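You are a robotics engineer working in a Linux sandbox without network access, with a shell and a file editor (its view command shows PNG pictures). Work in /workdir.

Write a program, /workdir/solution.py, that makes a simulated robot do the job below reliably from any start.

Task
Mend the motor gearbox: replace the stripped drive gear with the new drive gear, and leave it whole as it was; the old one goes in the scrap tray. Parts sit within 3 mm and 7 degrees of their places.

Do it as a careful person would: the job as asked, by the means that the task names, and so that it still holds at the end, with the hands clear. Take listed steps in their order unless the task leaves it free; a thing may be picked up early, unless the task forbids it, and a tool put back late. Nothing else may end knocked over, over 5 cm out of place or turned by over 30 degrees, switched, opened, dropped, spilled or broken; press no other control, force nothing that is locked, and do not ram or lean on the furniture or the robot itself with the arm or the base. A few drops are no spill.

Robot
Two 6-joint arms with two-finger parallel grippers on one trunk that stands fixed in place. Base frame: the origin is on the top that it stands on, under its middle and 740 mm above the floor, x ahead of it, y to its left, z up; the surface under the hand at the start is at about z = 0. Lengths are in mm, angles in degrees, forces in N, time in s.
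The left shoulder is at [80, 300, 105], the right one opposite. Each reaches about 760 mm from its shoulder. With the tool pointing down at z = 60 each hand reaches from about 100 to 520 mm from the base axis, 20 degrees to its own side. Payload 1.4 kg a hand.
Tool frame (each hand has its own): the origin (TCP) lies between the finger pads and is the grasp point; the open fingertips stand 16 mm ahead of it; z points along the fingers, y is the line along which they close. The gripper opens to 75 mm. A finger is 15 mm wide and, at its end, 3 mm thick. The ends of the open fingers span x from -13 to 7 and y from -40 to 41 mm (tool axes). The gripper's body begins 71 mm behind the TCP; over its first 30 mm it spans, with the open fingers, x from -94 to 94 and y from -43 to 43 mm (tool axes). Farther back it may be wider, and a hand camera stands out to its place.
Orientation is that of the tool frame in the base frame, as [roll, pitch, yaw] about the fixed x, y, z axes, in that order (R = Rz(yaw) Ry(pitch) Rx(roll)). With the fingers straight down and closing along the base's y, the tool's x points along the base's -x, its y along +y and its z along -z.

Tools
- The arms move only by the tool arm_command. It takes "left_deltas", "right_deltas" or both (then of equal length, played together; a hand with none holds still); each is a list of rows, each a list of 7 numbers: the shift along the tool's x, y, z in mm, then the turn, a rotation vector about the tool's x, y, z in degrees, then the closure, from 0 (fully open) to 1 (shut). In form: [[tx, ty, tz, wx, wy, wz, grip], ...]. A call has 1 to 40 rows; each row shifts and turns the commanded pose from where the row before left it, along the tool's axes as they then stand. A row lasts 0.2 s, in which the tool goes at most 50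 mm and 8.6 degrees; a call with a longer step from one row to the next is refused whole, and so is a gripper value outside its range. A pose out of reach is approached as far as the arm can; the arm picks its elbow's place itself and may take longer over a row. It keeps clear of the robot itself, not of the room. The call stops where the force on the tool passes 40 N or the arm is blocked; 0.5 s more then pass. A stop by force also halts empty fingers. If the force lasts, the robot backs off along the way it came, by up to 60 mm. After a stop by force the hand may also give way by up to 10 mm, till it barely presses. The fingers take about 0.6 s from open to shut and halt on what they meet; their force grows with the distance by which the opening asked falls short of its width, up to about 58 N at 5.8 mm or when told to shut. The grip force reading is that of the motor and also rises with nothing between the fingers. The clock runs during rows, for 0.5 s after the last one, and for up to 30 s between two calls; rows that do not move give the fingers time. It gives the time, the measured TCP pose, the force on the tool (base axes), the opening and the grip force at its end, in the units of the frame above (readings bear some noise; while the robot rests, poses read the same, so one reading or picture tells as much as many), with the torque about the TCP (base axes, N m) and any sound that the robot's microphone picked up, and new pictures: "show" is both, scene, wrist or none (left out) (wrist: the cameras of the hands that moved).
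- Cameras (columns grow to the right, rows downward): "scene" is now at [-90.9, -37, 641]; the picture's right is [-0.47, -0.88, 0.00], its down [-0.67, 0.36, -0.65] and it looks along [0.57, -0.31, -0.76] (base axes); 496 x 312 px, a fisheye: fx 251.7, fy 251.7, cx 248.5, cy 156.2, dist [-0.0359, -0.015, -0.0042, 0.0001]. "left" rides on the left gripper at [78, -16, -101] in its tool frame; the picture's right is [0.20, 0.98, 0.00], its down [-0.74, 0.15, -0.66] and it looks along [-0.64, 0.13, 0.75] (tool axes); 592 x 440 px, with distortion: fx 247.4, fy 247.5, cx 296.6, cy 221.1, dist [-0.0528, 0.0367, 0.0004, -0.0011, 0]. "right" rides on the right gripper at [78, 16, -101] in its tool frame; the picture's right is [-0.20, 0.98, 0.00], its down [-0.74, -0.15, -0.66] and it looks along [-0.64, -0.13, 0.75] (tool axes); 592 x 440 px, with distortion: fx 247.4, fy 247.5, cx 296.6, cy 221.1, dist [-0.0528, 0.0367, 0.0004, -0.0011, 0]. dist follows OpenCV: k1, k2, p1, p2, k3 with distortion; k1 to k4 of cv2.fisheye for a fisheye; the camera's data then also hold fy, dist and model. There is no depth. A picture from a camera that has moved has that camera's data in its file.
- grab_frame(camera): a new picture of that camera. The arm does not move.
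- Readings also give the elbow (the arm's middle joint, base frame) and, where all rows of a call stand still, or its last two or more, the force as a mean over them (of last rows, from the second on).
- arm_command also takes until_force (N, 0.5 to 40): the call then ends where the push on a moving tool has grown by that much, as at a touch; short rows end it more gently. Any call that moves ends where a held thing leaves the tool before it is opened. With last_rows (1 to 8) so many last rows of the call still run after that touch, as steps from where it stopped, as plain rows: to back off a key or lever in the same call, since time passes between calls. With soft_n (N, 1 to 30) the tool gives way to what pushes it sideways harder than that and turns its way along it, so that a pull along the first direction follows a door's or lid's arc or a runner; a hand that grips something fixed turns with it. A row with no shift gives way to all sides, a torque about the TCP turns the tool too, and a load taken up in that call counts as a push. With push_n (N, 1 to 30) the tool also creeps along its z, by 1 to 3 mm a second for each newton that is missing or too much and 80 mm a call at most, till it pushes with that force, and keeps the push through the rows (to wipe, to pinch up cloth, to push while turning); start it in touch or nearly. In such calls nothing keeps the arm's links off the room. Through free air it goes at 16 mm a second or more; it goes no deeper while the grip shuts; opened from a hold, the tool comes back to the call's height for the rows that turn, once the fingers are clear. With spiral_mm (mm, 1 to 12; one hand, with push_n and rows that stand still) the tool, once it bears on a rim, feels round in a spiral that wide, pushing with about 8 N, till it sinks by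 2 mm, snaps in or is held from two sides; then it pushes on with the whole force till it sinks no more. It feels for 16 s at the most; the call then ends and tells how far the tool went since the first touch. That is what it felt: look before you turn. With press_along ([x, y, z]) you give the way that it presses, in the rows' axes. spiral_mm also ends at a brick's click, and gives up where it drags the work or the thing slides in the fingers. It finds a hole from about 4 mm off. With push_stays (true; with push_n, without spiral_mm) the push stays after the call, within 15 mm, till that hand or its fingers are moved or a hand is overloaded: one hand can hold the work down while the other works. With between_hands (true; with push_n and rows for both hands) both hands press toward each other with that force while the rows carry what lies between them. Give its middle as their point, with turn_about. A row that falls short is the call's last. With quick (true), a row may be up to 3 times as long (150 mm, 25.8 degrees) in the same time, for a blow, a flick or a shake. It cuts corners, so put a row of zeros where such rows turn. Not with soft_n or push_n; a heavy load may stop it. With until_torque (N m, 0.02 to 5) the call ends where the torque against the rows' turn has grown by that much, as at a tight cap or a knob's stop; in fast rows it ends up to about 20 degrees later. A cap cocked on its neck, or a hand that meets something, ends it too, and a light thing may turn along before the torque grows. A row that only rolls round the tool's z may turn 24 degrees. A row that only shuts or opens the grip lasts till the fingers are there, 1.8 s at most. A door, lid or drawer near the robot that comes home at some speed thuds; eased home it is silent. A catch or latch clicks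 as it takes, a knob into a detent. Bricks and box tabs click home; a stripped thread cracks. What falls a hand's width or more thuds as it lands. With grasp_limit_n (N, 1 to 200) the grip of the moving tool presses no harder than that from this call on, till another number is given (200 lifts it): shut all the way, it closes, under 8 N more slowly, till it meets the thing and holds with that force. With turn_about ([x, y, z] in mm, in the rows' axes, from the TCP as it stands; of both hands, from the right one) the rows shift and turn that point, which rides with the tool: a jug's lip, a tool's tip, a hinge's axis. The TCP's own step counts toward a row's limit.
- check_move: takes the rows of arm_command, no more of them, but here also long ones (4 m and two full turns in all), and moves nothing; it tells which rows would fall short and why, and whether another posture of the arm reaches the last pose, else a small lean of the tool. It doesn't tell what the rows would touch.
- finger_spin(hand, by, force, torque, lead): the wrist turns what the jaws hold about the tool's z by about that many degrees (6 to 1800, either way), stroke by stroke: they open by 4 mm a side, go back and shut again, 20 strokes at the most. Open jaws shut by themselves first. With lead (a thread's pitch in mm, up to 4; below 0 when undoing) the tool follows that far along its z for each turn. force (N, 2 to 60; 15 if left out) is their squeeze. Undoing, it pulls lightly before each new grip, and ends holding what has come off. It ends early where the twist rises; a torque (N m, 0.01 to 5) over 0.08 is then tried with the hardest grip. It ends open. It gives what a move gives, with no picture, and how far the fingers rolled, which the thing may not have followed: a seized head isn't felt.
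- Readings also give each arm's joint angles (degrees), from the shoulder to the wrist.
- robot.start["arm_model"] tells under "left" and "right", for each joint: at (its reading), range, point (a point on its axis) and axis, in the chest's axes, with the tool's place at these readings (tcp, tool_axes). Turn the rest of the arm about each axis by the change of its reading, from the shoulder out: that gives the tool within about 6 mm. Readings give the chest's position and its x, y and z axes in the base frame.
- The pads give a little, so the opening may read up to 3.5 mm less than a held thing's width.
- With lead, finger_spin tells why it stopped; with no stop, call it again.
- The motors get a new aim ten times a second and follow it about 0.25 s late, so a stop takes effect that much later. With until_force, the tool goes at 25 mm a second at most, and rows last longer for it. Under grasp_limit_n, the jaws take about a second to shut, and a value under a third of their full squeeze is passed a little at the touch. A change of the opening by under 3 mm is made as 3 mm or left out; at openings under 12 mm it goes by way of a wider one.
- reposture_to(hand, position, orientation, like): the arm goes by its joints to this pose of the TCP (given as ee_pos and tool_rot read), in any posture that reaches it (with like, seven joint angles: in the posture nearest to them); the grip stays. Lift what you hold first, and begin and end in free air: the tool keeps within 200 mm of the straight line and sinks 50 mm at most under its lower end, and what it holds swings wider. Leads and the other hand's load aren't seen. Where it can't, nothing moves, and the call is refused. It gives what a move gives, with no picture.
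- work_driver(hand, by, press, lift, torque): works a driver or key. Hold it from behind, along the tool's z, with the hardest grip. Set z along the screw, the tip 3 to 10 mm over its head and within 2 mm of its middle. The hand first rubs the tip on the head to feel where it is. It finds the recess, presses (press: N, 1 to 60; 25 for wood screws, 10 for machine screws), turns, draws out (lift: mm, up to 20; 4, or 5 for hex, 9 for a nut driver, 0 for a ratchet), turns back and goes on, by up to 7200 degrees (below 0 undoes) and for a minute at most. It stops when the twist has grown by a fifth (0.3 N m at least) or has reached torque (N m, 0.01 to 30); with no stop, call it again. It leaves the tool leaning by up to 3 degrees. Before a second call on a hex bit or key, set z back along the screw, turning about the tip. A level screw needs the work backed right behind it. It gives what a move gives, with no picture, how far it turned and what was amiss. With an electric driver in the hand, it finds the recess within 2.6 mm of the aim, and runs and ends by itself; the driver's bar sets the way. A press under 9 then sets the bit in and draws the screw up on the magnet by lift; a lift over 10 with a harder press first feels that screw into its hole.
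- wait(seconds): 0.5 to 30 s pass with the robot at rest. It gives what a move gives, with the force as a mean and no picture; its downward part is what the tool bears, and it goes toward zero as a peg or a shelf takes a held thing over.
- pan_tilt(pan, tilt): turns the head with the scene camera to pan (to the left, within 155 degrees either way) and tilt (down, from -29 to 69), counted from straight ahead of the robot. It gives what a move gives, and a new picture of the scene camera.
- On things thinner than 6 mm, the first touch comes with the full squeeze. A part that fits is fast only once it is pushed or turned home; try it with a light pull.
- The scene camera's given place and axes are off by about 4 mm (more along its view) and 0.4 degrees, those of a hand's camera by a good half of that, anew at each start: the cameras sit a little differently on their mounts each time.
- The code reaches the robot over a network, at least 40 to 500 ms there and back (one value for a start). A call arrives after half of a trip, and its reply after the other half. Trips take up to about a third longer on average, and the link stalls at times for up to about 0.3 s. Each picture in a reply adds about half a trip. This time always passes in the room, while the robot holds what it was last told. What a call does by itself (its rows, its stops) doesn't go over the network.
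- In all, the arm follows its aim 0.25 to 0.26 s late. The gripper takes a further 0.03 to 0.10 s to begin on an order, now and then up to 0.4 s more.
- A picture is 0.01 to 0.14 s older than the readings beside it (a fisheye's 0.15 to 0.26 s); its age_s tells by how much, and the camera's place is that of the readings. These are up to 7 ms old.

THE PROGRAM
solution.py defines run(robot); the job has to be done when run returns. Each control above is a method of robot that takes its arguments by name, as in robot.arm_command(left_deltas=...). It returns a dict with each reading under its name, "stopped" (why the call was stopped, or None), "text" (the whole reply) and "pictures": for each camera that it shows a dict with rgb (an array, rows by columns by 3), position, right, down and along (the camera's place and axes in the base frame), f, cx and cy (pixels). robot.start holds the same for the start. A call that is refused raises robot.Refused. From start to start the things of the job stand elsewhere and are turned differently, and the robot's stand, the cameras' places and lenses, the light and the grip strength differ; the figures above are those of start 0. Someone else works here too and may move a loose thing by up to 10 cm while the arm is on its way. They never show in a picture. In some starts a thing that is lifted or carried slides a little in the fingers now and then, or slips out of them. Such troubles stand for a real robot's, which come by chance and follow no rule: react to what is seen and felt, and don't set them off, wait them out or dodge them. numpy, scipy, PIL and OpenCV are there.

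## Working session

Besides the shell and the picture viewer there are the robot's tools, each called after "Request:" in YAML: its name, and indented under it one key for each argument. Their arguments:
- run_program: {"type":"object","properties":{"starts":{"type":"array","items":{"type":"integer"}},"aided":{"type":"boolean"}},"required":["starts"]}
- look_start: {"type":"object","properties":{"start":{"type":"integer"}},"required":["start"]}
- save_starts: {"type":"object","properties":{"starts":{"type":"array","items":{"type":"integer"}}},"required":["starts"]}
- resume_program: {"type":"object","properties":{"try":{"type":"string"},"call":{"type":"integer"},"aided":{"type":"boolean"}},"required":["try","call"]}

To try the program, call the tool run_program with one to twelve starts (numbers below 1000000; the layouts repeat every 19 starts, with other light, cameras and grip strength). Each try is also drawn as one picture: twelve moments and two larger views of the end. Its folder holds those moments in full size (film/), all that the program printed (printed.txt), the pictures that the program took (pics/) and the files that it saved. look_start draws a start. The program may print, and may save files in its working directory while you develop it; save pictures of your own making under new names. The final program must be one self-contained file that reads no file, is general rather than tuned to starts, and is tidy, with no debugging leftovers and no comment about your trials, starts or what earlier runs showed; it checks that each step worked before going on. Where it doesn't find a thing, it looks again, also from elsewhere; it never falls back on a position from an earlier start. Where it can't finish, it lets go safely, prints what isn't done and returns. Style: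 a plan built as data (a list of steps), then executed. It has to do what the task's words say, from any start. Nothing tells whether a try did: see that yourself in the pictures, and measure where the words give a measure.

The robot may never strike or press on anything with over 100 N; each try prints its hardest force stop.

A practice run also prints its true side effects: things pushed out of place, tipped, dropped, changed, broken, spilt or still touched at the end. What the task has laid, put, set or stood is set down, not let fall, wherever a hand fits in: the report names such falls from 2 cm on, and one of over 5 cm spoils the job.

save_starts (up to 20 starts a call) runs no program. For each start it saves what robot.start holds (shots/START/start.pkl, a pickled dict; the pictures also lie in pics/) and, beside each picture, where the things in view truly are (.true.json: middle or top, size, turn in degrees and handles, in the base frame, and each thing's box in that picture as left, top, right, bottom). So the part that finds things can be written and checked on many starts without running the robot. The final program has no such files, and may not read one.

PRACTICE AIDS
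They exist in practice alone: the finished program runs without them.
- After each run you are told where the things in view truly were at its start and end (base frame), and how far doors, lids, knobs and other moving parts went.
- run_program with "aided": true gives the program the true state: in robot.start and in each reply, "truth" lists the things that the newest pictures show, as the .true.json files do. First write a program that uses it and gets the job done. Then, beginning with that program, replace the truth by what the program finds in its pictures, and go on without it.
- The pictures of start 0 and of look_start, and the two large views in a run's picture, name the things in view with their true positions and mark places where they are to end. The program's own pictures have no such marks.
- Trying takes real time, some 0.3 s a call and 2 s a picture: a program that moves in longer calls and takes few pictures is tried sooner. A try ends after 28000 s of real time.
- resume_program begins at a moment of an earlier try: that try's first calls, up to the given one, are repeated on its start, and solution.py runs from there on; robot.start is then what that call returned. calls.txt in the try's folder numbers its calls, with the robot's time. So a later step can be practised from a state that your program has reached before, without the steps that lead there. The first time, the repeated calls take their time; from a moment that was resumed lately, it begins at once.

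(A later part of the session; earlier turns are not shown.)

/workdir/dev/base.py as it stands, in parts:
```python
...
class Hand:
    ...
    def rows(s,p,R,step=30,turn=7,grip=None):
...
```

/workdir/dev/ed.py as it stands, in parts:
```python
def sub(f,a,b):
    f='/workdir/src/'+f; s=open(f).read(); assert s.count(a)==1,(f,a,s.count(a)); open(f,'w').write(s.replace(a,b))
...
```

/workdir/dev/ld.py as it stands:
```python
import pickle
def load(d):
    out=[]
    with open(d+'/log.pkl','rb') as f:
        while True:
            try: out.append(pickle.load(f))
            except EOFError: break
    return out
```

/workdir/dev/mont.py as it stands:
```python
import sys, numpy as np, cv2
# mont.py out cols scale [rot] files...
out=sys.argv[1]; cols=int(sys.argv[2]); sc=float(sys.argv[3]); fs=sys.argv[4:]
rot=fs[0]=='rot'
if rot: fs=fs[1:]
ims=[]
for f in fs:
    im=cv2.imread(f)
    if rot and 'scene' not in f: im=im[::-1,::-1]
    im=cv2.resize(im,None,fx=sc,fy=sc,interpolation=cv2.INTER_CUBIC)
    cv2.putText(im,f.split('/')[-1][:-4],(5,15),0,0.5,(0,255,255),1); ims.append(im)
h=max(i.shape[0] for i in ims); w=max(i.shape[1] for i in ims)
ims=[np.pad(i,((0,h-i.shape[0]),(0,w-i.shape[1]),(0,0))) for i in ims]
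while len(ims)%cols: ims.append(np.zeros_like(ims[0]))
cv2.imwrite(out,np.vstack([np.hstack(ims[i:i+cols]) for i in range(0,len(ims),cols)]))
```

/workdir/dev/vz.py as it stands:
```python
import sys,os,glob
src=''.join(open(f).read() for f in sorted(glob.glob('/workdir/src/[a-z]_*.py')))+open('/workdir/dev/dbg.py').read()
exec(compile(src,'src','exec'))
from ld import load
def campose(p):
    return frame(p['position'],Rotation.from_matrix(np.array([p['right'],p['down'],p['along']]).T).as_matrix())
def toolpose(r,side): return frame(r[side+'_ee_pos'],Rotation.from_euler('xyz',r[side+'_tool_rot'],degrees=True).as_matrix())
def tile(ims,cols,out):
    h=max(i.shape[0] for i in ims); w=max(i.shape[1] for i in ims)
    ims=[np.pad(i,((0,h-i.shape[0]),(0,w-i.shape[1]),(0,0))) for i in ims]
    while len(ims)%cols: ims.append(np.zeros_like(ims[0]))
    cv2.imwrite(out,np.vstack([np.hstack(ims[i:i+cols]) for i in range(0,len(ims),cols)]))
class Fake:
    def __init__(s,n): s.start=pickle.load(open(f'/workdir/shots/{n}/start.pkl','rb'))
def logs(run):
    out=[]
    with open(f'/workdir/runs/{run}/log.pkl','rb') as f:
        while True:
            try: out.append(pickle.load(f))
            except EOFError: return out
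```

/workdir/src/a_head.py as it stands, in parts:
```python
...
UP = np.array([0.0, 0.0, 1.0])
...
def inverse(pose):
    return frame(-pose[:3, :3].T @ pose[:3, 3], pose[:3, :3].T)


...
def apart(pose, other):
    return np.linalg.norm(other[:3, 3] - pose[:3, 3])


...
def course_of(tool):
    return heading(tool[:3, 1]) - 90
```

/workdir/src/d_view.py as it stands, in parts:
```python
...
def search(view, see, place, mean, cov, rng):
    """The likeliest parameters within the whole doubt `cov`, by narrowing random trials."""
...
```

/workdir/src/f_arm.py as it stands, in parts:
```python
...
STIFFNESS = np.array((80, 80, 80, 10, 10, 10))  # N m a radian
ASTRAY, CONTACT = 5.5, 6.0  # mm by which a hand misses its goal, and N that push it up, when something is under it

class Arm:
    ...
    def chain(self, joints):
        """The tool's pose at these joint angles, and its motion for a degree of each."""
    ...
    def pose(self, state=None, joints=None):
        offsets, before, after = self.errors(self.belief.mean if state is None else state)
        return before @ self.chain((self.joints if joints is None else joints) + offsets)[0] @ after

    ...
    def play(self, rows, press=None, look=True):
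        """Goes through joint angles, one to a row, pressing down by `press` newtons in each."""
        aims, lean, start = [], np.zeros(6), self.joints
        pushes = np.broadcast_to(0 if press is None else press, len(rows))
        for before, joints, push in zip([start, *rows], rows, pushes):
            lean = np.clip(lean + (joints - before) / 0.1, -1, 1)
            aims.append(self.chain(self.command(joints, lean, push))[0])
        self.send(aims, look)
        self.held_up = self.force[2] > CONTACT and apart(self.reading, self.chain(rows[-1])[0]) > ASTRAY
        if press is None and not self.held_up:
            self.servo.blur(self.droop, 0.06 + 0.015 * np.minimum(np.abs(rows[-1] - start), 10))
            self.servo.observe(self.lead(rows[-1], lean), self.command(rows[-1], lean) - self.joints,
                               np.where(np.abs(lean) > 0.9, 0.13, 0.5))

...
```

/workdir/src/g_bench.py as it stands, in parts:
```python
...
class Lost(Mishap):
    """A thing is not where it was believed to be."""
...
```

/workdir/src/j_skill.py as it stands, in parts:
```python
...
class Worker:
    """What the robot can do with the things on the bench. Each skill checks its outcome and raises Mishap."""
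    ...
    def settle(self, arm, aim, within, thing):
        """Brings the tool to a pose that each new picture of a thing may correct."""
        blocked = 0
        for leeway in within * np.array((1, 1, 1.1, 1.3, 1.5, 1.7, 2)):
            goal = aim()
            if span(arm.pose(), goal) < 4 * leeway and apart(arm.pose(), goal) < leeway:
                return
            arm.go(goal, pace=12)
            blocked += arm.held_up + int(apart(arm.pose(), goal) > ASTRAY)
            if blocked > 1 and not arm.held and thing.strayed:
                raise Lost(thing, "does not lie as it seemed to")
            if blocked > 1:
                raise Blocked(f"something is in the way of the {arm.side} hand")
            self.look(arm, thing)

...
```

Request:
run_program:
  starts: [82,83,84,85,86,87,88,89]
  aided: true

```text
start 82: the program ran to its end; ended at 988 s after 230 calls; force stops 0; side effects: none; picture: runs/024_start82/film.png
truly, at the start (base frame, mm): drill gear case middle [278.0, 66.0, 51.0], turned -125.0 degrees; drive gear middle [370.0, -102.0, 22.0], turned -69.0 degrees; armature middle [270.0, 55.0, 125.0], turned -125.0 degrees; field coil middle [270.0, 55.0, 136.0], turned -125.0 degrees; gear cover middle [278.0, 66.0, 86.0], turned -125.0 degrees; scrap top [316.0, -258.0, 4.0], turned -97.0 degrees; scrap tray middle [316.0, -258.0, 14.0], turned -97.0 degrees; strip-down board middle [330.0, 383.0, 33.0], turned -106.0 degrees; spares board middle [374.0, -101.0, 13.0], turned -69.0 degrees; gearbox leaflet middle [602.0, 75.0, 133.0], turned -91.0 degrees
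truly, at the end (base frame, mm): drill gear case middle [278.0, 66.0, 51.0], turned -125.0 degrees; armature middle [270.0, 56.0, 125.0], turned -125.0 degrees; field coil middle [270.0, 55.0, 136.0], turned -124.0 degrees; gear cover middle [278.0, 66.0, 86.0], turned -124.0 degrees; stripped drive gear middle [312.0, -257.0, 9.0], turned -174.0 degrees; scrap top [316.0, -258.0, 4.0], turned -97.0 degrees; scrap tray middle [316.0, -258.0, 14.0], turned -97.0 degrees; strip-down board middle [330.0, 383.0, 33.0], turned -106.0 degrees; spares board middle [374.0, -101.0, 13.0], turned -69.0 degrees
blind False hem True
#45 heard: pop
#110 move spacer case - the spacer cannot be gripped where it seems to be
move spacer to case: the spacer cannot be gripped where it seems to be
#114 find spacer (array([346., 495.,  13.]), 'lean 0', 'yaw 62', None)
#114 move spacer case - the spacer cannot be gripped where it seems to be
move spacer to case: the spacer cannot be gripped where it seems to be
#116 find spacer (array([346., 495.,  13.]), 'lean 0', 'yaw -144', None)
#126 put left (None, array([202., -14.,   0.]), 0)
#126 make_room True
#137 put left (None, array([258., -42.,   0.]), 0)
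#137 make_room True
#137 make_room False
#137 move spacer case - the spacer cannot be gripped where it seems to be
move spacer to case: the spacer cannot be gripped where it seems to be
#140 find spacer (array([346., 495.,  13.]), 'lean 0', 'yaw 90', None)
   OK spacer case 43 calls
#178 SLIDE cover 17
#195 heard: snap
   OK cover case 23 calls
calls 230 time 987.9 cpu 444

start 83: the program ran to its end; ended at 960 s after 241 calls; force stops 0; side effects: none; picture: runs/024_start83/film.png
truly, at the start (base frame, mm): drill gear case middle [236.0, 152.0, 51.0], turned -105.0 degrees; drive gear middle [388.0, -52.0, 22.0], turned -106.0 degrees; armature middle [233.0, 139.0, 125.0], turned -105.0 degrees; field coil middle [233.0, 139.0, 136.0], turned -105.0 degrees; gear cover middle [236.0, 152.0, 86.0], turned -105.0 degrees; scrap top [335.0, -196.0, 4.0], turned -87.0 degrees; scrap tray middle [335.0, -196.0, 14.0], turned -87.0 degrees; strip-down board middle [302.0, 417.0, 33.0], turned -68.0 degrees; gearbox leaflet middle [596.0, 183.0, 133.0], turned -94.0 degrees; spares board middle [393.0, -53.0, 13.0], turned -106.0 degrees
truly, at the end (base frame, mm): drill gear case middle [236.0, 152.0, 51.0], turned -105.0 degrees; armature middle [233.0, 139.0, 125.0], turned -107.0 degrees; field coil middle [232.0, 140.0, 136.0], turned -103.0 degrees; gear cover middle [236.0, 152.0, 86.0], turned -105.0 degrees; stripped drive gear middle [334.0, -197.0, 9.0], turned -144.0 degrees; scrap top [335.0, -196.0, 4.0], turned -87.0 degrees; strip-down board middle [302.0, 417.0, 33.0], turned -68.0 degrees; scrap tray middle [335.0, -196.0, 14.0], turned -87.0 degrees; spares board middle [393.0, -53.0, 13.0], turned -106.0 degrees
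blind True hem False
#23 SLIDE coil 22
   OK coil board 15 calls
#38 SLIDE armature 10
   OK armature rest 17 calls
#55 heard: pop
#97 settle left 3 tray - something is in the way of the left hand
move old gear to tray: something is in the way of the left hand
#103 put left (None, array([202.,   0.,   0.]), 0)
#111 settle left 3 tray - something is in the way of the left hand
#115 find old gear (array([ 338., -194.,    9.]), 'lean 0', 'yaw -18', None)
#192 heard: snap
#198 SLIDE armature 8
   OK armature case 18 calls
#219 SLIDE coil 23
   OK coil case 24 calls
calls 241 time 959.9 cpu 370

start 84: the program ran to its end; ended at 1084 s after 231 calls; force stops 0; side effects: none; picture: runs/024_start84/film.png
truly, at the start (base frame, mm): drill gear case middle [316.0, 153.0, 51.0], turned -107.0 degrees; drive gear middle [274.0, -7.0, 22.0], turned -87.0 degrees; armature middle [312.0, 140.0, 125.0], turned -107.0 degrees; field coil middle [312.0, 140.0, 136.0], turned -107.0 degrees; gear cover middle [316.0, 153.0, 86.0], turned -107.0 degrees; scrap top [280.0, -172.0, 4.0], turned -89.0 degrees; strip-down board middle [311.0, 412.0, 33.0], turned -91.0 degrees; scrap tray middle [280.0, -172.0, 14.0], turned -89.0 degrees; gearbox leaflet middle [556.0, 96.0, 133.0], turned -93.0 degrees; spares board middle [279.0, -7.0, 13.0], turned -87.0 degrees
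truly, at the end (base frame, mm): drill gear case middle [316.0, 153.0, 51.0], turned -107.0 degrees; armature middle [312.0, 140.0, 125.0], turned -107.0 degrees; field coil middle [311.0, 140.0, 136.0], turned -108.0 degrees; gear cover middle [316.0, 153.0, 86.0], turned -107.0 degrees; stripped drive gear middle [278.0, -171.0, 9.0], turned -144.0 degrees; scrap top [280.0, -172.0, 4.0], turned -89.0 degrees; strip-down board middle [311.0, 412.0, 33.0], turned -91.0 degrees; scrap tray middle [280.0, -172.0, 14.0], turned -89.0 degrees; spares board middle [279.0, -7.0, 13.0], turned -87.0 degrees
blind False hem False
#25 SLIDE coil 21
   OK coil board 16 calls
#39 SLIDE armature 14
   OK armature rest 20 calls
#60 heard: pop
#117 seize left spacer 30 - the spacer is not where it was
move spacer to case: the spacer is not where it was
#118 find spacer (array([360., 431.,  12.]), 'lean 27', 'yaw -139', None)
#118 move spacer case - the spacer cannot be gripped where it seems to be
move spacer to case: the spacer cannot be gripped where it seems to be
#120 find spacer (array([361., 431.,  13.]), 'lean 0', 'yaw 41', None)
#164 heard: thud
#164 put left case - the cover slipped from the fingers
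move cover to case: the cover slipped from the fingers
#167 find cover (array([302., 334.,  33.]), 'lean 0', 'yaw 4', None)
#187 heard: snap
#196 SLIDE armature 10
   OK armature case 20 calls
#213 SLIDE coil 8
   OK coil case 17 calls
calls 231 time 1083.9 cpu 485

start 85: the program ran to its end; ended at 1117 s after 254 calls; force stops 0; side effects: none; picture: runs/024_start85/film.png
truly, at the start (base frame, mm): drill gear case middle [287.0, 115.0, 51.0], turned -116.0 degrees; drive gear middle [338.0, -41.0, 22.0], turned -89.0 degrees; armature middle [281.0, 104.0, 125.0], turned -116.0 degrees; field coil middle [281.0, 104.0, 136.0], turned -116.0 degrees; gear cover middle [287.0, 115.0, 86.0], turned -116.0 degrees; scrap top [410.0, -209.0, 4.0], turned -96.0 degrees; scrap tray middle [410.0, -209.0, 14.0], turned -96.0 degrees; strip-down board middle [270.0, 414.0, 33.0], turned -96.0 degrees; gearbox leaflet middle [572.0, 127.0, 133.0], turned -96.0 degrees; spares board middle [343.0, -41.0, 13.0], turned -89.0 degrees
truly, at the end (base frame, mm): drill gear case middle [287.0, 115.0, 51.0], turned -116.0 degrees; armature middle [281.0, 104.0, 125.0], turned -115.0 degrees; field coil middle [280.0, 103.0, 136.0], turned -116.0 degrees; gear cover middle [287.0, 115.0, 86.0], turned -116.0 degrees; stripped drive gear middle [408.0, -209.0, 9.0], turned -162.0 degrees; scrap top [410.0, -209.0, 4.0], turned -96.0 degrees; strip-down board middle [270.0, 414.0, 33.0], turned -96.0 degrees; scrap tray middle [410.0, -209.0, 14.0], turned -96.0 degrees; spares board middle [342.0, -40.0, 13.0], turned -89.0 degrees
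blind False hem True
#24 SLIDE coil 15
   OK coil board 16 calls
#54 heard: pop
#116 move spacer case - the spacer cannot be gripped where it seems to be
move spacer to case: the spacer cannot be gripped where it seems to be
#122 find spacer (array([350., 517.,  13.]), 'lean 0', 'yaw 55', None)
#122 move spacer case - the spacer cannot be gripped where it seems to be
move spacer to case: the spacer cannot be gripped where it seems to be
#125 find spacer (array([350., 516.,  13.]), 'lean 0', 'yaw 19', None)
#135 put left (None, array([202.,   0.,   0.]), 0)
#135 make_room True
#147 put left (None, array([244., -42.,   0.]), 0)
#147 make_room True
#147 make_room False
#147 move spacer case - the spacer cannot be gripped where it seems to be
move spacer to case: the spacer cannot be gripped where it seems to be
#151 find spacer (array([350., 516.,  13.]), 'lean 0', 'yaw 53', None)
   OK spacer case 48 calls
#208 heard: snap
#233 SLIDE coil 17
   OK coil case 24 calls
calls 254 time 1117.3 cpu 493

start 86: the program ran to its end; ended at 1453 s after 323 calls; force stops 0; side effects: none; picture: runs/024_start86/film.png
truly, at the start (base frame, mm): drill gear case middle [360.0, 145.0, 51.0], turned -89.0 degrees; drive gear middle [335.0, -1.0, 22.0], turned -99.0 degrees; armature middle [360.0, 132.0, 125.0], turned -89.0 degrees; field coil middle [360.0, 132.0, 136.0], turned -89.0 degrees; gear cover middle [360.0, 145.0, 86.0], turned -89.0 degrees; scrap top [265.0, -177.0, 4.0], turned -56.0 degrees; gearbox leaflet middle [560.0, 175.0, 133.0], turned -90.0 degrees; strip-down board middle [294.0, 444.0, 33.0], turned -108.0 degrees; scrap tray middle [265.0, -177.0, 14.0], turned -56.0 degrees; spares board middle [340.0, -2.0, 13.0], turned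 -99.0 degrees
truly, at the end (base frame, mm): drill gear case middle [360.0, 145.0, 51.0], turned -89.0 degrees; armature middle [360.0, 132.0, 125.0], turned -93.0 degrees; field coil middle [359.0, 132.0, 136.0], turned -88.0 degrees; gear cover middle [360.0, 145.0, 86.0], turned -89.0 degrees; stripped drive gear middle [266.0, -178.0, 9.0], turned -129.0 degrees; scrap top [265.0, -177.0, 4.0], turned -56.0 degrees; strip-down board middle [294.0, 444.0, 33.0], turned -108.0 degrees; scrap tray middle [265.0, -177.0, 14.0], turned -56.0 degrees; spares board middle [339.0, -1.0, 13.0], turned -99.0 degrees
blind True hem True
#52 heard: pop
#78 put left board - the ratchet slipped from the fingers
move ratchet to board: the ratchet slipped from the fingers
#93 find ratchet (array([382., 202.,  31.]), 'lean 90', 'yaw 11', None)
#104 find ratchet (array([203.,  -2.,   4.]), 'lean 0', 'yaw 144', None)
#104 put left (None, array([201.,   2.,  11.]), 44)
#153 move spacer case - the spacer cannot be gripped where it seems to be
move spacer to case: the spacer cannot be gripped where it seems to be
#155 find spacer (array([383., 489.,  13.]), 'lean 0', 'yaw -100', None)
#155 move spacer case - the spacer cannot be gripped where it seems to be
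move spacer to case: the spacer cannot be gripped where it seems to be
#157 find spacer (array([383., 489.,  13.]), 'lean 0', 'yaw -135', None)
#168 put left (None, array([202.,   0.,   0.]), 0)
#168 make_room True
#180 put left (None, array([258.,  28.,   0.]), 0)
#180 make_room True
#180 make_room False
#180 move spacer case - the spacer cannot be gripped where it seems to be
move spacer to case: the spacer cannot be gripped where it seems to be
#183 find spacer (array([383., 489.,  13.]), 'lean 0', 'yaw -170', None)
   OK spacer case 44 calls
#232 SLIDE cover 11
#245 feel left 2 
#246 feel left 3 
#247 feel left 4.5 
#248 feel left 6 
#248 lower left 2.5 False - the cover stays 3 mm high
move cover to case: the cover stays 3 mm high
#255 feel left 2 
#256 feel left 3 
#257 feel left 4.5 
#258 feel left 6 
#258 lower left 7 True - the cover stays 10 mm high
#261 find cover (array([301., 506.,  33.]), 'lean 0', 'yaw 40', None)
#280 heard: snap
   OK cover case 55 calls
#304 SLIDE coil 14
   OK coil case 19 calls
calls 323 time 1453.2 cpu 726

start 87: the program ran to its end; ended at 945 s after 227 calls; force stops 0; side effects: none; picture: runs/024_start87/film.png
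truly, at the start (base frame, mm): drill gear case middle [398.0, 135.0, 51.0], turned -113.0 degrees; drive gear middle [375.0, -62.0, 22.0], turned -89.0 degrees; armature middle [393.0, 123.0, 125.0], turned -113.0 degrees; field coil middle [393.0, 123.0, 136.0], turned -113.0 degrees; gear cover middle [398.0, 135.0, 86.0], turned -113.0 degrees; scrap top [292.0, -204.0, 4.0], turned -92.0 degrees; scrap tray middle [292.0, -204.0, 14.0], turned -92.0 degrees; strip-down board middle [265.0, 378.0, 33.0], turned -91.0 degrees; gearbox leaflet middle [592.0, 182.0, 133.0], turned -88.0 degrees; spares board middle [380.0, -62.0, 13.0], turned -89.0 degrees
truly, at the end (base frame, mm): drill gear case middle [398.0, 135.0, 51.0], turned -113.0 degrees; armature middle [393.0, 123.0, 125.0], turned -115.0 degrees; field coil middle [393.0, 123.0, 136.0], turned -113.0 degrees; gear cover middle [398.0, 135.0, 86.0], turned -113.0 degrees; stripped drive gear middle [290.0, -203.0, 9.0], turned -155.0 degrees; scrap top [293.0, -203.0, 4.0], turned -92.0 degrees; strip-down board middle [265.0, 378.0, 33.0], turned -91.0 degrees; scrap tray middle [293.0, -203.0, 14.0], turned -92.0 degrees; spares board middle [379.0, -61.0, 13.0], turned -89.0 degrees
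blind False hem False
#26 SLIDE coil 8
   OK coil board 17 calls
#40 SLIDE armature 11
   OK armature rest 19 calls
#62 heard: pop
#183 heard: snap
#189 SLIDE armature 12
   OK armature case 19 calls
#209 SLIDE coil 19
   OK coil case 18 calls
calls 227 time 945.1 cpu 435

start 88: the program ran to its end; ended at 986 s after 243 calls; force stops 0; side effects: none; picture: runs/024_start88/film.png
truly, at the start (base frame, mm): drill gear case middle [354.0, 109.0, 51.0], turned -131.0 degrees; drive gear middle [337.0, -58.0, 22.0], turned -88.0 degrees; armature middle [345.0, 99.0, 125.0], turned -131.0 degrees; field coil middle [345.0, 99.0, 136.0], turned -131.0 degrees; gear cover middle [354.0, 109.0, 86.0], turned -131.0 degrees; scrap top [354.0, -200.0, 4.0], turned -64.0 degrees; scrap tray middle [354.0, -200.0, 14.0], turned -64.0 degrees; strip-down board middle [267.0, 411.0, 33.0], turned -75.0 degrees; gearbox leaflet middle [596.0, 192.0, 133.0], turned -87.0 degrees; spares board middle [342.0, -58.0, 13.0], turned -88.0 degrees
truly, at the end (base frame, mm): drill gear case middle [354.0, 109.0, 51.0], turned -131.0 degrees; armature middle [345.0, 100.0, 125.0], turned -131.0 degrees; field coil middle [345.0, 99.0, 136.0], turned -132.0 degrees; gear cover middle [354.0, 109.0, 86.0], turned -131.0 degrees; stripped drive gear middle [350.0, -203.0, 9.0], turned -167.0 degrees; scrap top [354.0, -200.0, 4.0], turned -64.0 degrees; strip-down board middle [267.0, 411.0, 33.0], turned -75.0 degrees; scrap tray middle [354.0, -200.0, 14.0], turned -64.0 degrees; spares board middle [341.0, -57.0, 13.0], turned -89.0 degrees
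blind True hem False
#49 heard: pop
#159 SLIDE cover 16
#172 feel left 2 
#173 feel left 3 
#174 feel left 4.5 
#175 feel left 6 
#175 lower left 2.5 False - the cover stays 10 mm high
move cover to case: the cover stays 10 mm high
#178 settle left 3 board - something is in the way of the left hand
#181 find cover (array([330., 344.,  33.]), 'lean 0', 'yaw -42', None)
#201 heard: snap
   OK cover case 50 calls
#207 SLIDE armature 10
   OK armature case 18 calls
calls 243 time 985.7 cpu 413

start 89: the program ran to its end; ended at 943 s after 259 calls; force stops 0; side effects: none; picture: runs/024_start89/film.png
truly, at the start (base frame, mm): drill gear case middle [360.0, 108.0, 51.0], turned -107.0 degrees; drive gear middle [353.0, -47.0, 22.0], turned -99.0 degrees; armature middle [356.0, 95.0, 125.0], turned -107.0 degrees; field coil middle [356.0, 95.0, 136.0], turned -107.0 degrees; gear cover middle [360.0, 108.0, 86.0], turned -107.0 degrees; scrap top [409.0, -194.0, 4.0], turned -115.0 degrees; scrap tray middle [409.0, -194.0, 14.0], turned -115.0 degrees; strip-down board middle [299.0, 380.0, 33.0], turned -114.0 degrees; gearbox leaflet middle [577.0, 210.0, 133.0], turned -89.0 degrees; spares board middle [358.0, -47.0, 13.0], turned -99.0 degrees
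truly, at the end (base frame, mm): drill gear case middle [360.0, 108.0, 51.0], turned -107.0 degrees; armature middle [356.0, 95.0, 125.0], turned -105.0 degrees; field coil middle [357.0, 95.0, 136.0], turned 173.0 degrees; gear cover middle [360.0, 108.0, 86.0], turned -106.0 degrees; stripped drive gear middle [409.0, -195.0, 9.0], turned -143.0 degrees; scrap top [409.0, -194.0, 4.0], turned -115.0 degrees; strip-down board middle [299.0, 380.0, 33.0], turned -114.0 degrees; scrap tray middle [409.0, -194.0, 14.0], turned -115.0 degrees; spares board middle [358.0, -47.0, 13.0], turned -99.0 degrees
blind True hem False
#34 SLIDE armature 11
   OK armature rest 18 calls
#54 heard: pop
#169 SLIDE cover 29
#175 put left case - the cover slipped from the fingers
move cover to case: the cover slipped from the fingers
#178 find cover (array([298., 269.,  33.]), 'lean 0', 'yaw -8', None)
#197 heard: snap
   OK cover case 35 calls
#205 SLIDE armature 10
   OK armature case 23 calls
#226 SLIDE coil 23
#232 heard: thud
#232 put left case - the coil slipped from the fingers
move coil to case: the coil slipped from the fingers
#236 find coil (array([305., 456.,  35.]), 'lean 0', 'yaw 36', None)
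   OK coil case 32 calls
calls 259 time 943.2 cpu 403
```

```bash
cd /workdir && show(){ a=$(grep -n "#$2 " runs/$1/notes.txt | head -1 | cut -d: -f1); b=$(grep -n "#$3 " runs/$1/notes.txt | head -1 | cut -d: -f1); sed -n "${a},${b}p" runs/$1/notes.txt | cut -c1-250; }; show 024_start83 94 113; echo; show 024_start84 115 121; cat /tmp/f0.txt /tmp/f1.txt | grep -c ' ok '; cat /tmp/f0.txt /tmp/f1.txt | grep -v ' ok '; python dev/mont.py /tmp/m.png 2 0.6 runs/024_start83/v096.jpg runs/024_start83/v110.jpg runs/024_start84/v116.jpg runs/024_start84/v117.jpg
```

```text
  #94 arm_command 5 {'show': 'wrist'} t 419.7 left [334.8, -186.3, 28.5] F [0.7, 0.4, -0.6] w 42.0 55.7  
LOOK 94 left 1.2s old gear 0.68 spares 0.92 tray 0.54 moved [ 0.5  0.4 -0.4  0.1 -0.   0. ] held [ 0.  -0.  -0.   0.1  0.4 -0. ] ERR old gear[0.5 0.4 0.5] t0/0.6 tray[ 0.4  1.9 -0. ] t0/0.0
  #95 arm_command 2 {'show': 'wrist'} t 422.3 left [334.1, -186.9, 27.9] F [1.6, -3.2, -0.1] w 42.0 55.8  
LOOK 95 left 1.1s old gear 0.64 spares 0.91 tray 0.46 moved [-0.1  0.2 -0.3  0.1  0.  -0. ] held [-0.1 -0.  -0.1  0.1  0.3 -0. ] ERR old gear[0.5 0.9 0.6] t0/0.4 tray[ 0.4  2.  -0. ] t0/0.0
  #96 arm_command 2 {'show': 'wrist'} t 424.9 left [333.9, -185.9, 25.8] F [2.2, -2.9, -0.3] w 42.0 55.6  
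LOOK 96 left 0.9s old gear 0.71 spares 0.92 tray 0.44 moved [-0.3 -0.3 -0.1 -0.  -0.  -0. ] held [ 0.  -0.2 -0.1  0.1  0.3 -0. ] ERR old gear[-0.2  0.4  1.5] t1/0.7 tray[ 0.4  2.  -0. ] t0/0.0
  #97 arm_command 3 {'show': 'wrist'} t 427.4 left [334.0, -184.9, 26.3] F [0.1, -0.8, -0.7] w 42.0 55.5  
!! settle left 3 tray something is in the way of the left hand
!! put left tray something is in the way of the left hand
!! move old gear tray something is in the way of the left hand
>> regain #97
  #98 arm_command 6 {'show': 'wrist'} t 429.6 left [334.1, -184.7, 61.3] F [0.5, 0.4, -1.1] w 42.0 56.1  
>> put left #98
>> park right #98
  #99 arm_command 17 {'show': 'wrist'} t 435.2 left [198.6, 14.6, 40.6] F [1.3, -0.8, -1.4] w 42.0 56.4  
LOOK 99 left 0.6s case 0.82 old gear 0.75 new gear 0.92 spares 0.83 moved [ 0.5  1.1 -0.   0.2 -0.   0. ] held [-0.4  0.4 -0.1  0.1  0.6 -0. ] ERR old gear[ 1.6  1.8 -0.1] t0/0.6
>> settle left 3 #99
  #100 arm_command 4 {'show': 'wrist'} t 437.7 left [201.1, 9.3, 23.2] F [-0.2, -0.2, 0.4] w 42.0 55.5  
LOOK 100 left 1.2s case 0.69 old gear 0.68 new gear 0.88 spares 0.96 moved [ 0.2 -0.8  0.3 -0.2  0.1  0.2] held [-0.4  0.4 -0.1  0.1  0.4 -0. ] ERR old gear[ 1.2  0.6 -0.1] t1/0.4
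<< settle [-1.8  0.6 -1.1 -0.4  0.   0.4] 1s
>> lower left 7 True #100
  #101 arm_command 5 {'show': 'wrist'} t 440.9 left [201.7, 11.1, 16.5] F [-0.2, 0.0, 4.9] w 42.0 55.9  
LOOK 101 left 0.7s case 0.71 old gear 0.72 spares 0.96 moved [-0.5 -0.9  0.3 -0.2  0.  -0. ] held [-0.4  0.4 -0.1  0.1  0.5 -0. ] ERR old gear[2.2 0.5 0.5] t0/0.3
<< lower [-1.8  1.5  0.5  0.   0.3 -0.1] 1s
  #102 arm_command 4 {} t 443.4 left [201.8, 11.0, 16.7] F [0.6, 0.0, 0.4] w 60.1 0.1  
  #103 arm_command 6 {'show': 'wrist'} t 445.5 left [201.7, 12.2, 45.6] F [0.8, -0.1, -1.1] w 60.1 0.1  
LOOK 103 left 0.7s case 0.49 old gear 0.62 new gear 0.89 spares 0.81 moved [-0.1  0.1 -0.3  0.   0.1  0. ]  ERR old gear[2.2 0.6 0. ] t0/0.0
<< put (None, array([202.,   0.,   0.]), 0) 4s
>> move old gear tray #103
>> take left old gear #103
>> seize left old gear 30 #103
>> park right #103
  #104 arm_command 6 {'show': 'wrist'} t 449.1 left [202.0, 12.5, 47.3] F [0.5, -0.7, 0.4] w 60.1 0.1  
LOOK 104 left 0.5s case 0.70 old gear 0.62 new gear 0.93 spares 0.78 moved [ 0.2 -0.2  0.2 -0.  -0.  -0. ]  ERR old gear[2.4 0.7 0. ] t0/0.0
>> settle left 3 old gear #104
<< settle [-0.1  0.4 -0.   0.   0.   0. ] 0s
>> settle left 1.3 old gear #104
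  #105 arm_command 6 {'show': 'wrist'} t 451.9 left [201.4, 12.1, 18.0] F [0.2, 1.2, 1.0] w 60.1 0.0  
LOOK 105 left 0.4s case 0.66 old gear 0.63 spares 0.97 moved [ 0.2 -0.1 -0.  -0.  -0.   0. ]  ERR old gear[2.5 0.6 0. ] t0/0.0
<< settle [-0.6  0.5  0.6  0.1 -0.   0. ] 1s
  #106 arm_command 4 {'show': 'wrist'} t 454.2 left [201.2, 11.8, 17.9] F [0.1, 0.7, 0.3] w 42.0 56.4  
  #107 arm_command 6 {'show': 'wrist'} t 456.4 left [201.5, 12.0, 47.1] F [-0.1, -0.9, -1.6] w 42.0 56.3  
LOOK 107 left 0.5s case 0.51 old gear 0.71 new gear 0.88 spares 0.76 moved [ 0.3  0.3 -0.2  0.1  0.   0.1] held [ 0.2  0.2  0.3  0.1  0.5 -0. ] ERR old gear[1.6 0.6 0.2] t0/0.7
>> put left tray #107
>> park right #107
  #108 arm_command 17 {'show': 'wrist'} t 461.6 left [333.4, -185.0, 57.4] F [0.0, -0.1, -1.0] w 42.0 55.6  
LOOK 108 left 1.2s old gear 0.76 spares 0.97 tray 0.45 moved [-1.4 -0.1 -1.7  0.2  0.1 -0.2] held [ 0.5 -0.1  0.5  0.1  0.4 -0. ] ERR old gear[1.3 0.4 1.3] t0/0.1 tray[ 0.7  1.8 -0. ] t0/0.0
>> settle left 3 tray #108
  #109 arm_command 5 {'show': 'wrist'} t 464.8 left [334.5, -183.1, 25.7] F [0.3, -1.5, -1.6] w 42.0 55.9  
LOOK 109 left 1.1s old gear 0.77 spares 0.94 tray 0.31 moved [-0.8  0.1 -1.2  0.1  0.1 -0.1] held [ 0.4 -0.1  0.3  0.1  0.5  0. ] ERR old gear[0.  0.1 0.6] t0/0.5 tray[ 0.7  1.8 -0. ] t0/0.0
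  #110 arm_command 3 {'show': 'wrist'} t 467.5 left [335.8, -183.2, 29.6] F [-1.1, -0.5, -0.9] w 42.0 56.3  
LOOK 110 left 1.3s old gear 0.60 spares 0.94 tray 0.44 moved [-0.  -0.  -0.2  0.  -0.  -0. ] held [ 0.1  0.   0.2  0.1  0.  -0. ] ERR old gear[0.6 1.3 0.4] t0/0.2 tray[ 0.6  1.9 -0. ] t0/0.0
  #111 arm_command 2 {'show': 'wrist'} t 470.2 left [336.8, -185.8, 40.9] F [-2.1, 2.7, -1.4] w 42.0 55.8  
!! settle left 3 tray something is in the way of the left hand
  #112 arm_command 4 {} t 472.0 left [336.8, -185.4, 40.9] F [-0.3, 0.4, -0.2] w 60.1 0.1  
  #113 arm_command 4 {'show': 'wrist'} t 473.7 left [337.3, -185.2, 57.8] F [-0.6, 1.9, -1.7] w 60.1 0.2  

  #115 arm_command 4 {} t 525.0 left [316.4, 161.9, 89.5] F [-0.4, 0.4, 0.0] w 60.0 0.0  
  #116 arm_command 7 {'show': 'wrist'} t 527.4 left [316.2, 162.6, 140.6] F [0.0, 0.8, -1.1] w 60.0 0.0  
LOOK 116 left 0.4s case 0.56 new gear 0.44 board 0.99 spares 0.91 moved [ 0.6  0.  -0.  -0.  -0.1  0.1]  ERR case[ 2.7 -3.9  0.1] t0/0.0 new gear[ 3.3 -3.4  0.1] t0/0.0
<< put ('case', array([-13.,   0.,  68.]), 0) 8s
>> move spacer case #116
>> take left spacer #116
>> seize left spacer 30 #116
>> park right #116
  #117 arm_command 32 {'show': 'wrist'} t 536.8 left [381.1, 483.4, 58.4] F [-0.6, -0.3, -0.6] w 38.0 0.1  
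LOOK 117 left 2.2s coil 0.60 armature 0.63 ratchet 0.84 spacer 0.00 board 0.87 rest 0.56 moved [ 0.5 -0.8 -0.1 -0.2 -0.1 -0. ]  ERR spacer[24.4 44.  -0.4] t0/0.0 board[ 2.2 -2.2 -0. ] t0/0.0
!! seize left spacer 30 the spacer is not where it was
!! move spacer case the spacer is not where it was
>> regain #117
>> find spacer #117
LOOK 117 left 0.2s coil 0.60 armature 0.64 ratchet 0.83 board 0.87 rest 0.56 moved [ 0.  0.  0.  0. -0.  0.]  
>> add #117
<< add [([361.0, 432.0, 15.0], 27, np.float64(5.7), np.int64(1)), ([336.0, 528.0, 19.0], 42, np.float64(-1.7), np.int64(0)), ([383.0, 478.0, 12.0], 0, np.float64(-4.7), np.int64(0))] 4s
>> park right #117
  #118 arm_command 15 {'show': 'wrist'} t 547.7 left [283.7, 406.6, 123.6] F [0.1, 0.8, 0.6] w 15.2 0.1  
LOOK 118 left 0.9s cover 0.50 coil 0.64 armature 0.98 bearing 0.76 ratchet 0.99 board 0.98 rest 0.74 moved [-0.3  0.6  0.3 -0.  -0.   0.2]  
>> add #118
<< add [([360.0, 431.0, 12.0], 27, np.float64(8.8), np.int64(2)), ([308.0, 533.0, 15.0], 42, np.float64(-1.0), np.int64(0)), ([332.0, 528.0, 19.0], 42, np.float64(-1.7), np.int64(0)), ([384.0, 477.0, 12.0], 0, np.float64(-4.8), np.int64(0))] 6s
LOOK 118 left 0.4s cover 0.50 coil 0.64 armature 0.98 bearing 0.76 ratchet 0.97 spacer 0.68 board 0.99 rest 0.77 moved [-0.  0.  0. -0.  0.  0.]  ERR spacer[ 1.1 -3.1 -0.8] t0/26.7
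<< find (array([360., 431.,  12.]), 'lean 27', 'yaw -139', None) 12s
>> move spacer case #118
!! move spacer case the spacer cannot be gripped where it seems to be
>> regain #118
>> find spacer #118
LOOK 118 left 0.4s cover 0.52 coil 0.64 armature 0.98 bearing 0.76 ratchet 0.99 board 0.99 rest 0.74 moved [-0.  0.  0. -0.  0.  0.]  
>> add #118
<< add [([357.0, 429.0, 18.0], 44, np.float64(3.0), np.int64(1))] 4s
>> park right #118
  #119 arm_command 2 {'show': 'wrist'} t 566.5 left [283.7, 403.4, 122.8] F [0.8, 0.7, 0.4] w 15.2 0.1  
LOOK 119 left 0.5s cover 0.53 coil 0.65 armature 0.97 bearing 0.77 ratchet 0.97 board 0.97 rest 0.77 moved [ 0.   0.1  0.2 -0.1 -0.1  0.1]  
>> add #119
<< add [([357.0, 429.0, 18.0], 44, np.float64(5.8), np.int64(2))] 7s
>> park right #119
  #120 arm_command 16 {'show': 'wrist'} t 578.4 left [372.1, 473.6, 132.8] F [0.6, -0.7, -0.5] w 15.2 0.0  
LOOK 120 left 1.5s coil 0.77 armature 0.50 ratchet 0.73 board 0.92 rest 0.15 moved [ 1.2 -1.3 -0.2 -0.2 -0.1 -0.1]  
>> add #120
<< add [([362.0, 432.0, 12.0], 3, np.float64(8.3), np.int64(3)), ([271.0, 526.0, 21.0], 42, np.float64(-2.8), np.int64(0))] 8s
LOOK 120 left 0.9s coil 0.77 armature 0.52 ratchet 0.73 spacer 0.73 board 0.93 rest 0.18 moved [ 0.2  0.1  0.  -0.   0.  -0. ]  ERR spacer[ 2.3 -2.8 -0.4] t0/0.0
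<< find (array([361., 431.,  13.]), 'lean 0', 'yaw 41', None) 24s
>> move spacer case #120
>> take left spacer #120
>> seize left spacer 30 #120
>> park right #120
  #121 arm_command 16 {'show': 'wrist'} t 602.2 left [359.1, 443.2, 53.7] F [-1.0, -0.9, -0.5] w 30.0 0.0  
242
```

View /tmp/m.png

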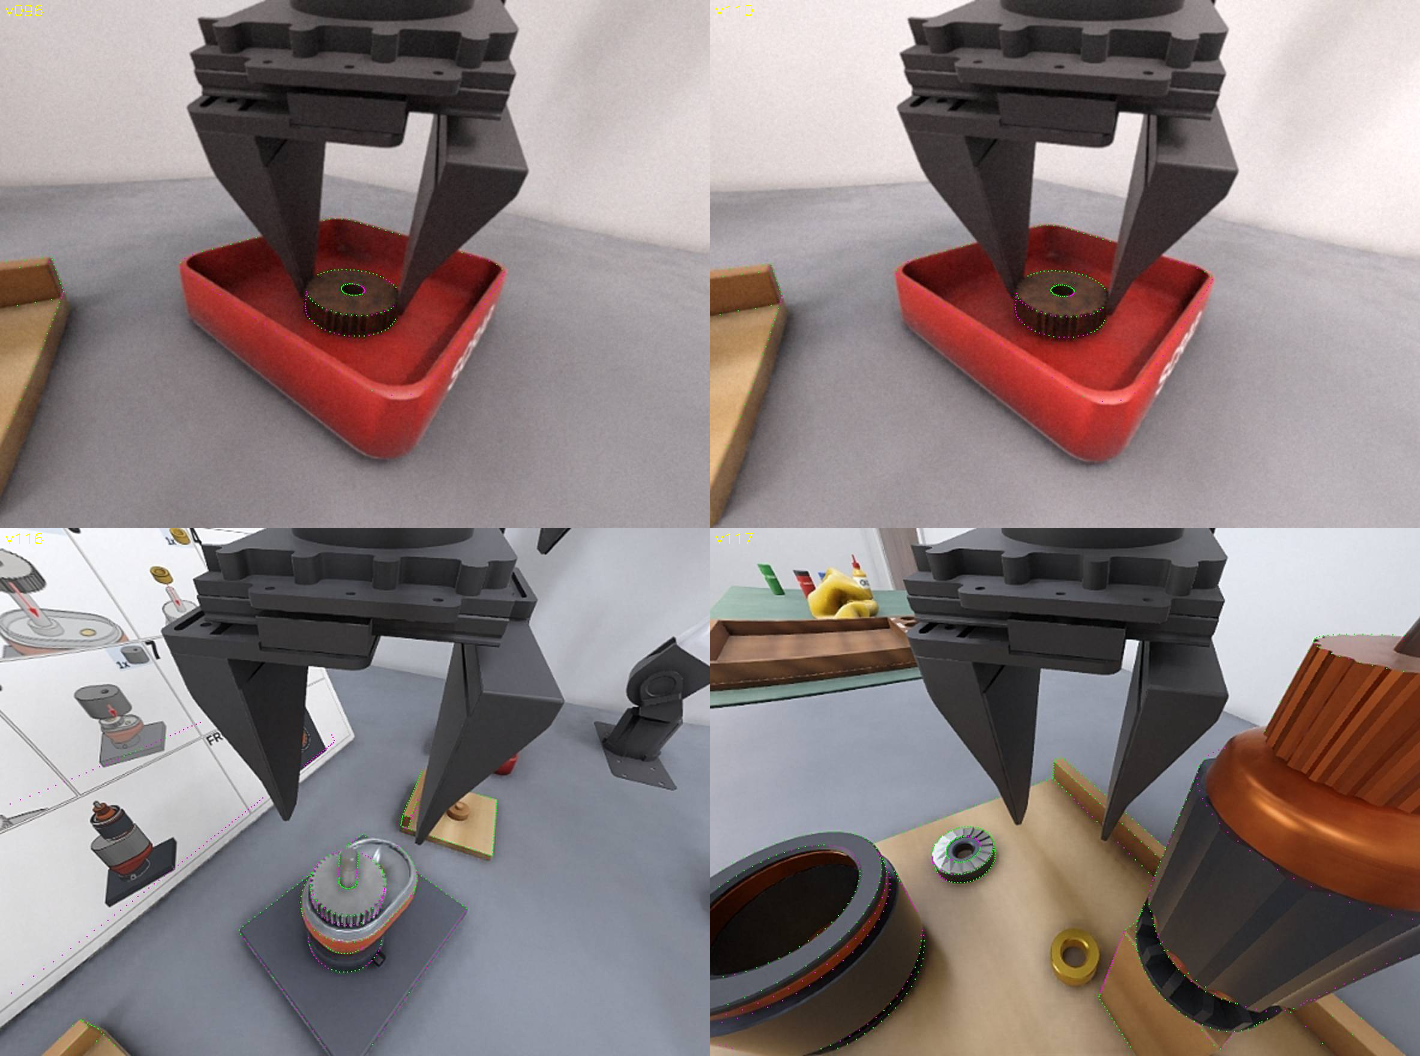

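```bash
cd /workdir/dev && cat > /tmp/t.py <<'E'
from vz import *
W=Worker(Fake(7)); a=W.bench.arms[0]; print(a.limits.T)
for run,ns in (('024_start83',(92,93,94,95,96,108,109,110,113)),):
  for tag,d in logs(run):
    if tag=='look' and d['n'] in ns:
        tool=d['eye']@inverse(d['mount']); print(d['n'],d['joints'].round(2),tool[:3,3].round(1),'course',round(course_of(tool)),'pitch',round(np.degrees(np.arctan2(-tool[2,2],-tool[2,0]))),d['things']['old gear'][0][:3,3].round(1),d['things']['tray'][0][:3,3].round(1))
E
OMP_NUM_THREADS=1 PYTHONPATH=.:$PYTHONPATH python /tmp/t.py; sed -n '93,98p;108,112p' ../runs/024_start83/calls.txt | cut -c1-400; ls ../runs | grep -E 'start(7|26|45|64)$'
```

```text
[[-148.  -88.    2.  -88.    2. -118.]
 [ 173.  118.  175.   88.  178.  118.]]
92 [ 38.45 -23.27 121.75  59.13  98.93  18.85] [236.6 167.9 136.4] course -21 pitch 64 [241.3 166.2 117. ] [ 335.  -193.6   -0. ]
93 [60.53 59.65 31.94 63.04 91.25  2.83] [ 334.4 -188.3   55.4] course -61 pitch 63 [ 337.1 -193.1   36.3] [ 335.4 -194.2   -0. ]
94 [60.62 60.35 36.62 58.75 91.11  3.12] [ 334.  -189.3   27.9] course -61 pitch 64 [ 336.5 -193.6    8.5] [ 335.4 -194.1   -0. ]
95 [60.65 60.15 37.16 58.3  90.89  3.06] [ 333.1 -189.8   27.1] course -61 pitch 64 [ 335.5 -194.     7.6] [ 335.4 -194.    -0. ]
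96 [60.61 60.19 37.5  58.22 90.86  3.03] [ 332.6 -189.1   24.9] course -61 pitch 64 [ 334.8 -193.5    5.4] [ 335.4 -194.    -0. ]
108 [60.66 61.23 28.36 65.62 91.01  3.05] [ 330.2 -189.9   57.6] course -61 pitch 64 [ 333.3 -195.5   37.3] [ 335.7 -194.2   -0. ]
109 [60.43 58.27 41.26 55.98 90.93  3.12] [ 331.1 -187.4   25.2] course -61 pitch 64 [ 334.  -192.8    4.6] [ 335.7 -194.2   -0. ]
110 [60.32 58.37 40.23 56.71 90.93  3.11] [ 332.6 -187.4   29.1] course -61 pitch 64 [ 335.6 -192.7    8.4] [ 335.6 -194.1   -0. ]
93 416.4 s arm_command
94 419.7 s arm_command
95 422.3 s arm_command
96 424.9 s arm_command
97 427.4 s arm_command
98 429.6 s arm_command
108 461.6 s arm_command
109 464.8 s arm_command
110 467.5 s arm_command
111 470.2 s arm_command
112 472.0 s arm_command
009_start7
011_start7
012_start7
015_start7
016_start26
019_start45
022_start64Traceback (most recent call last):
  File "/tmp/t.py", line 6, in <module>
    tool=d['eye']@inverse(d['mount']); print(d['n'],d['joints'].round(2),tool[:3,3].round(1),'course',round(course_of(tool)),'pitch',round(np.degrees(np.arctan2(-tool[2,2],-tool[2,0]))),d['things']['old gear'][0][:3,3].round(1),d['things']['tray'][0][:3,3].round(1))
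                                                                                                                                                                                          ~~~~~~~~~~~^^^^^^^^^^^^
KeyError: 'old gear'
```

```bash
cd /workdir/dev && cat > /tmp/e5.py <<'E'
from ed import *
sub('f_arm.py','''        self.held_up = self.force[2] > CONTACT and apart(self.reading, self.chain(rows[-1])[0]) > ASTRAY
''','''        push = np.linalg.norm(self.force + UP * self.servo.mean[self.load])
        self.held_up = push > CONTACT and apart(self.reading, self.chain(rows[-1])[0]) > ASTRAY
''')
sub('f_arm.py','''and N that push it up, when something is under it''','''and N that push on it, when something holds it up''')
sub('j_skill.py','''        blocked = 0
''','')
sub('j_skill.py','''            blocked += arm.held_up + int(apart(arm.pose(), goal) > ASTRAY)
            if blocked > 1 and not arm.held and thing.strayed:
                raise Lost(thing, "does not lie as it seemed to")
            if blocked > 1:
''','''            if arm.held_up and not arm.held and thing.strayed:
                raise Lost(thing, "does not lie as it seemed to")
            if arm.held_up:
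''')
E
PYTHONPATH=.:$PYTHONPATH python /tmp/e5.py; cd ..; sed -n '/def settle/,/def begin/p' src/j_skill.py
cat > /tmp/st.py <<'E'
import re,glob,numpy as np,collections
# how settles end, and forces in them
C=collections.Counter(); bad=[]
for f in sorted(glob.glob('runs/016*/notes.txt')+glob.glob('runs/019*/notes.txt')+glob.glob('runs/02[134]*/notes.txt')):
    cur=None
    for l in open(f):
        if l.startswith('>> settle'): cur=[l.strip(),[]]
        elif cur and l.startswith('  #'): cur[1].append(round(float(np.linalg.norm(np.array(re.search(r'F \[([^\]]*)\]',l).group(1).split(','),float)))))
        elif cur and l.startswith(('<< settle','!! settle')):
            C[len(cur[1])]+=1
            if len(cur[1])>=7 or l.startswith('!!') or max(cur[1],default=0)>6: bad.append((f[5:16],cur[0][10:],cur[1],l[:60].strip()))
            cur=None
print(sorted(C.items()))
for b in bad:
    if 'start79' not in b[0]: print(*b)
E
python /tmp/st.py
```

```text
    def settle(self, arm, aim, within, thing):
        """Brings the tool to a pose that each new picture of a thing may correct."""
        for leeway in within * np.array((1, 1, 1.1, 1.3, 1.5, 1.7, 2)):
            goal = aim()
            if span(arm.pose(), goal) < 4 * leeway and apart(arm.pose(), goal) < leeway:
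                return
            arm.go(goal, pace=12)
            if arm.held_up and not arm.held and thing.strayed:
                raise Lost(thing, "does not lie as it seemed to")
            if arm.held_up:
                raise Blocked(f"something is in the way of the {arm.side} hand")
            self.look(arm, thing)

    def begin(self):
[(0, 603), (1, 1160), (2, 468), (3, 237), (4, 194), (5, 21), (6, 8), (7, 13)]
016_start19 left 0.9 case #119 [2] !! settle left 0.9 case the case is not where it was
021_start49 left 1.3 new gear #138 [2, 3, 2] !! settle left 1.3 new gear something is in the way of the l
021_start49 right 0.9 case #166 [3, 2, 1, 3, 4, 2, 2] << settle [-0.2  0.6 -1.2 -0.   0.   0.1] 7s
021_start51 left 1.3 bearing #176 [4, 7, 8, 11, 10, 11, 13] << settle [ 0.5 -0.   3.4  0.  -0.2  0.1] 15s
021_start51 left 0.9 case #238 [1, 2, 1, 1, 2, 2, 1] << settle [-0.2 -0.4  0.5 -0.2  0.2 -0.2] 5s
021_start52 left 1.3 ratchet #177 [13, 19] !! settle left 1.3 ratchet something is in the way of the le
021_start52 left 1.3 ratchet #183 [20, 26] !! settle left 1.3 ratchet something is in the way of the le
021_start52 left 1.3 ratchet #189 [15, 24] !! settle left 1.3 ratchet something is in the way of the le
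021_start52 left 1.3 ratchet #196 [17, 25] !! settle left 1.3 ratchet something is in the way of the le
021_start52 left 1.3 ratchet #203 [19, 25] !! settle left 1.3 ratchet something is in the way of the le
021_start52 left 1.3 ratchet #210 [15, 21] !! settle left 1.3 ratchet something is in the way of the le
021_start52 left 1.3 bearing #217 [2, 2, 1, 1, 1, 1, 1] << settle [ 2.4 -0.3  0.7 -0.1 -0.2 -0. ] 12s
021_start52 left 0.9 case #227 [2, 1, 2, 2, 1, 2, 2] << settle [ 3.1 -1.1  2.3 -0.2 -0.7  0.1] 16s
021_start52 left 1.3 coil #326 [1, 1] !! settle left 1.3 coil the coil is not where it was
021_start54 left 0.9 case #209 [2, 1, 3, 3, 2, 3, 2] << settle [ 1.5 -1.1  1.7 -0.3 -0.5  0.1] 19s
021_start55 left 1.3 cover #170 [4] !! settle left 1.3 cover the cover is not where it was
023_start71 left 1.3 spacer #128 [10, 13] !! settle left 1.3 spacer the spacer does not lie as it seem
023_start71 left 1.3 spacer #136 [10, 14] !! settle left 1.3 spacer the spacer does not lie as it seem
023_start71 left 1.3 spacer #145 [10, 13] !! settle left 1.3 spacer the spacer does not lie as it seem
023_start71 left 1.3 spacer #153 [9, 12] !! settle left 1.3 spacer the spacer does not lie as it seem
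023_start71 left 1.3 spacer #161 [10, 13] !! settle left 1.3 spacer the spacer does not lie as it seem
023_start71 left 1.3 spacer #169 [10, 14] !! settle left 1.3 spacer the spacer does not lie as it seem
023_start71 left 1.3 bearing #244 [3, 3] !! settle left 1.3 bearing the bearing does not lie as it se
023_start72 left 1.3 bearing #216 [8, 8, 11, 12, 14, 13, 13] << settle [ 1.9 -0.4  3.4 -0.2 -0.9  0.1] 17s
023_start77 left 0.9 rest #57 [4, 3, 3, 2, 4, 3, 3] << settle [ 0.4  0.2  0.7  0.8 -1.8 -0. ] 16s
023_start77 left 0.9 rest #266 [3, 4, 4, 3, 3, 3, 3] << settle [-0.3 -0.2 -0.7  0.9 -1.9 -0.2] 5s
024_start83 left 3 tray #93 [1, 4, 4, 1] !! settle left 3 tray something is in the way of the left ha
024_start83 left 3 tray #108 [2, 2, 4] !! settle left 3 tray something is in the way of the left ha
024_start87 left 0.9 case #168 [2, 3, 2, 2, 2, 1, 3] << settle [ 0.7 -0.1 -0.6 -0.1 -0.2  0. ] 67s
024_start88 left 3 board #177 [8] !! settle left 3 board something is in the way of the left h
024_start89 left 0.9 case #242 [4, 5, 4, 4, 6, 4, 4] << settle [ 0.8 -0.   0.2 -0.1 -0.2 -0.1] 5s
```

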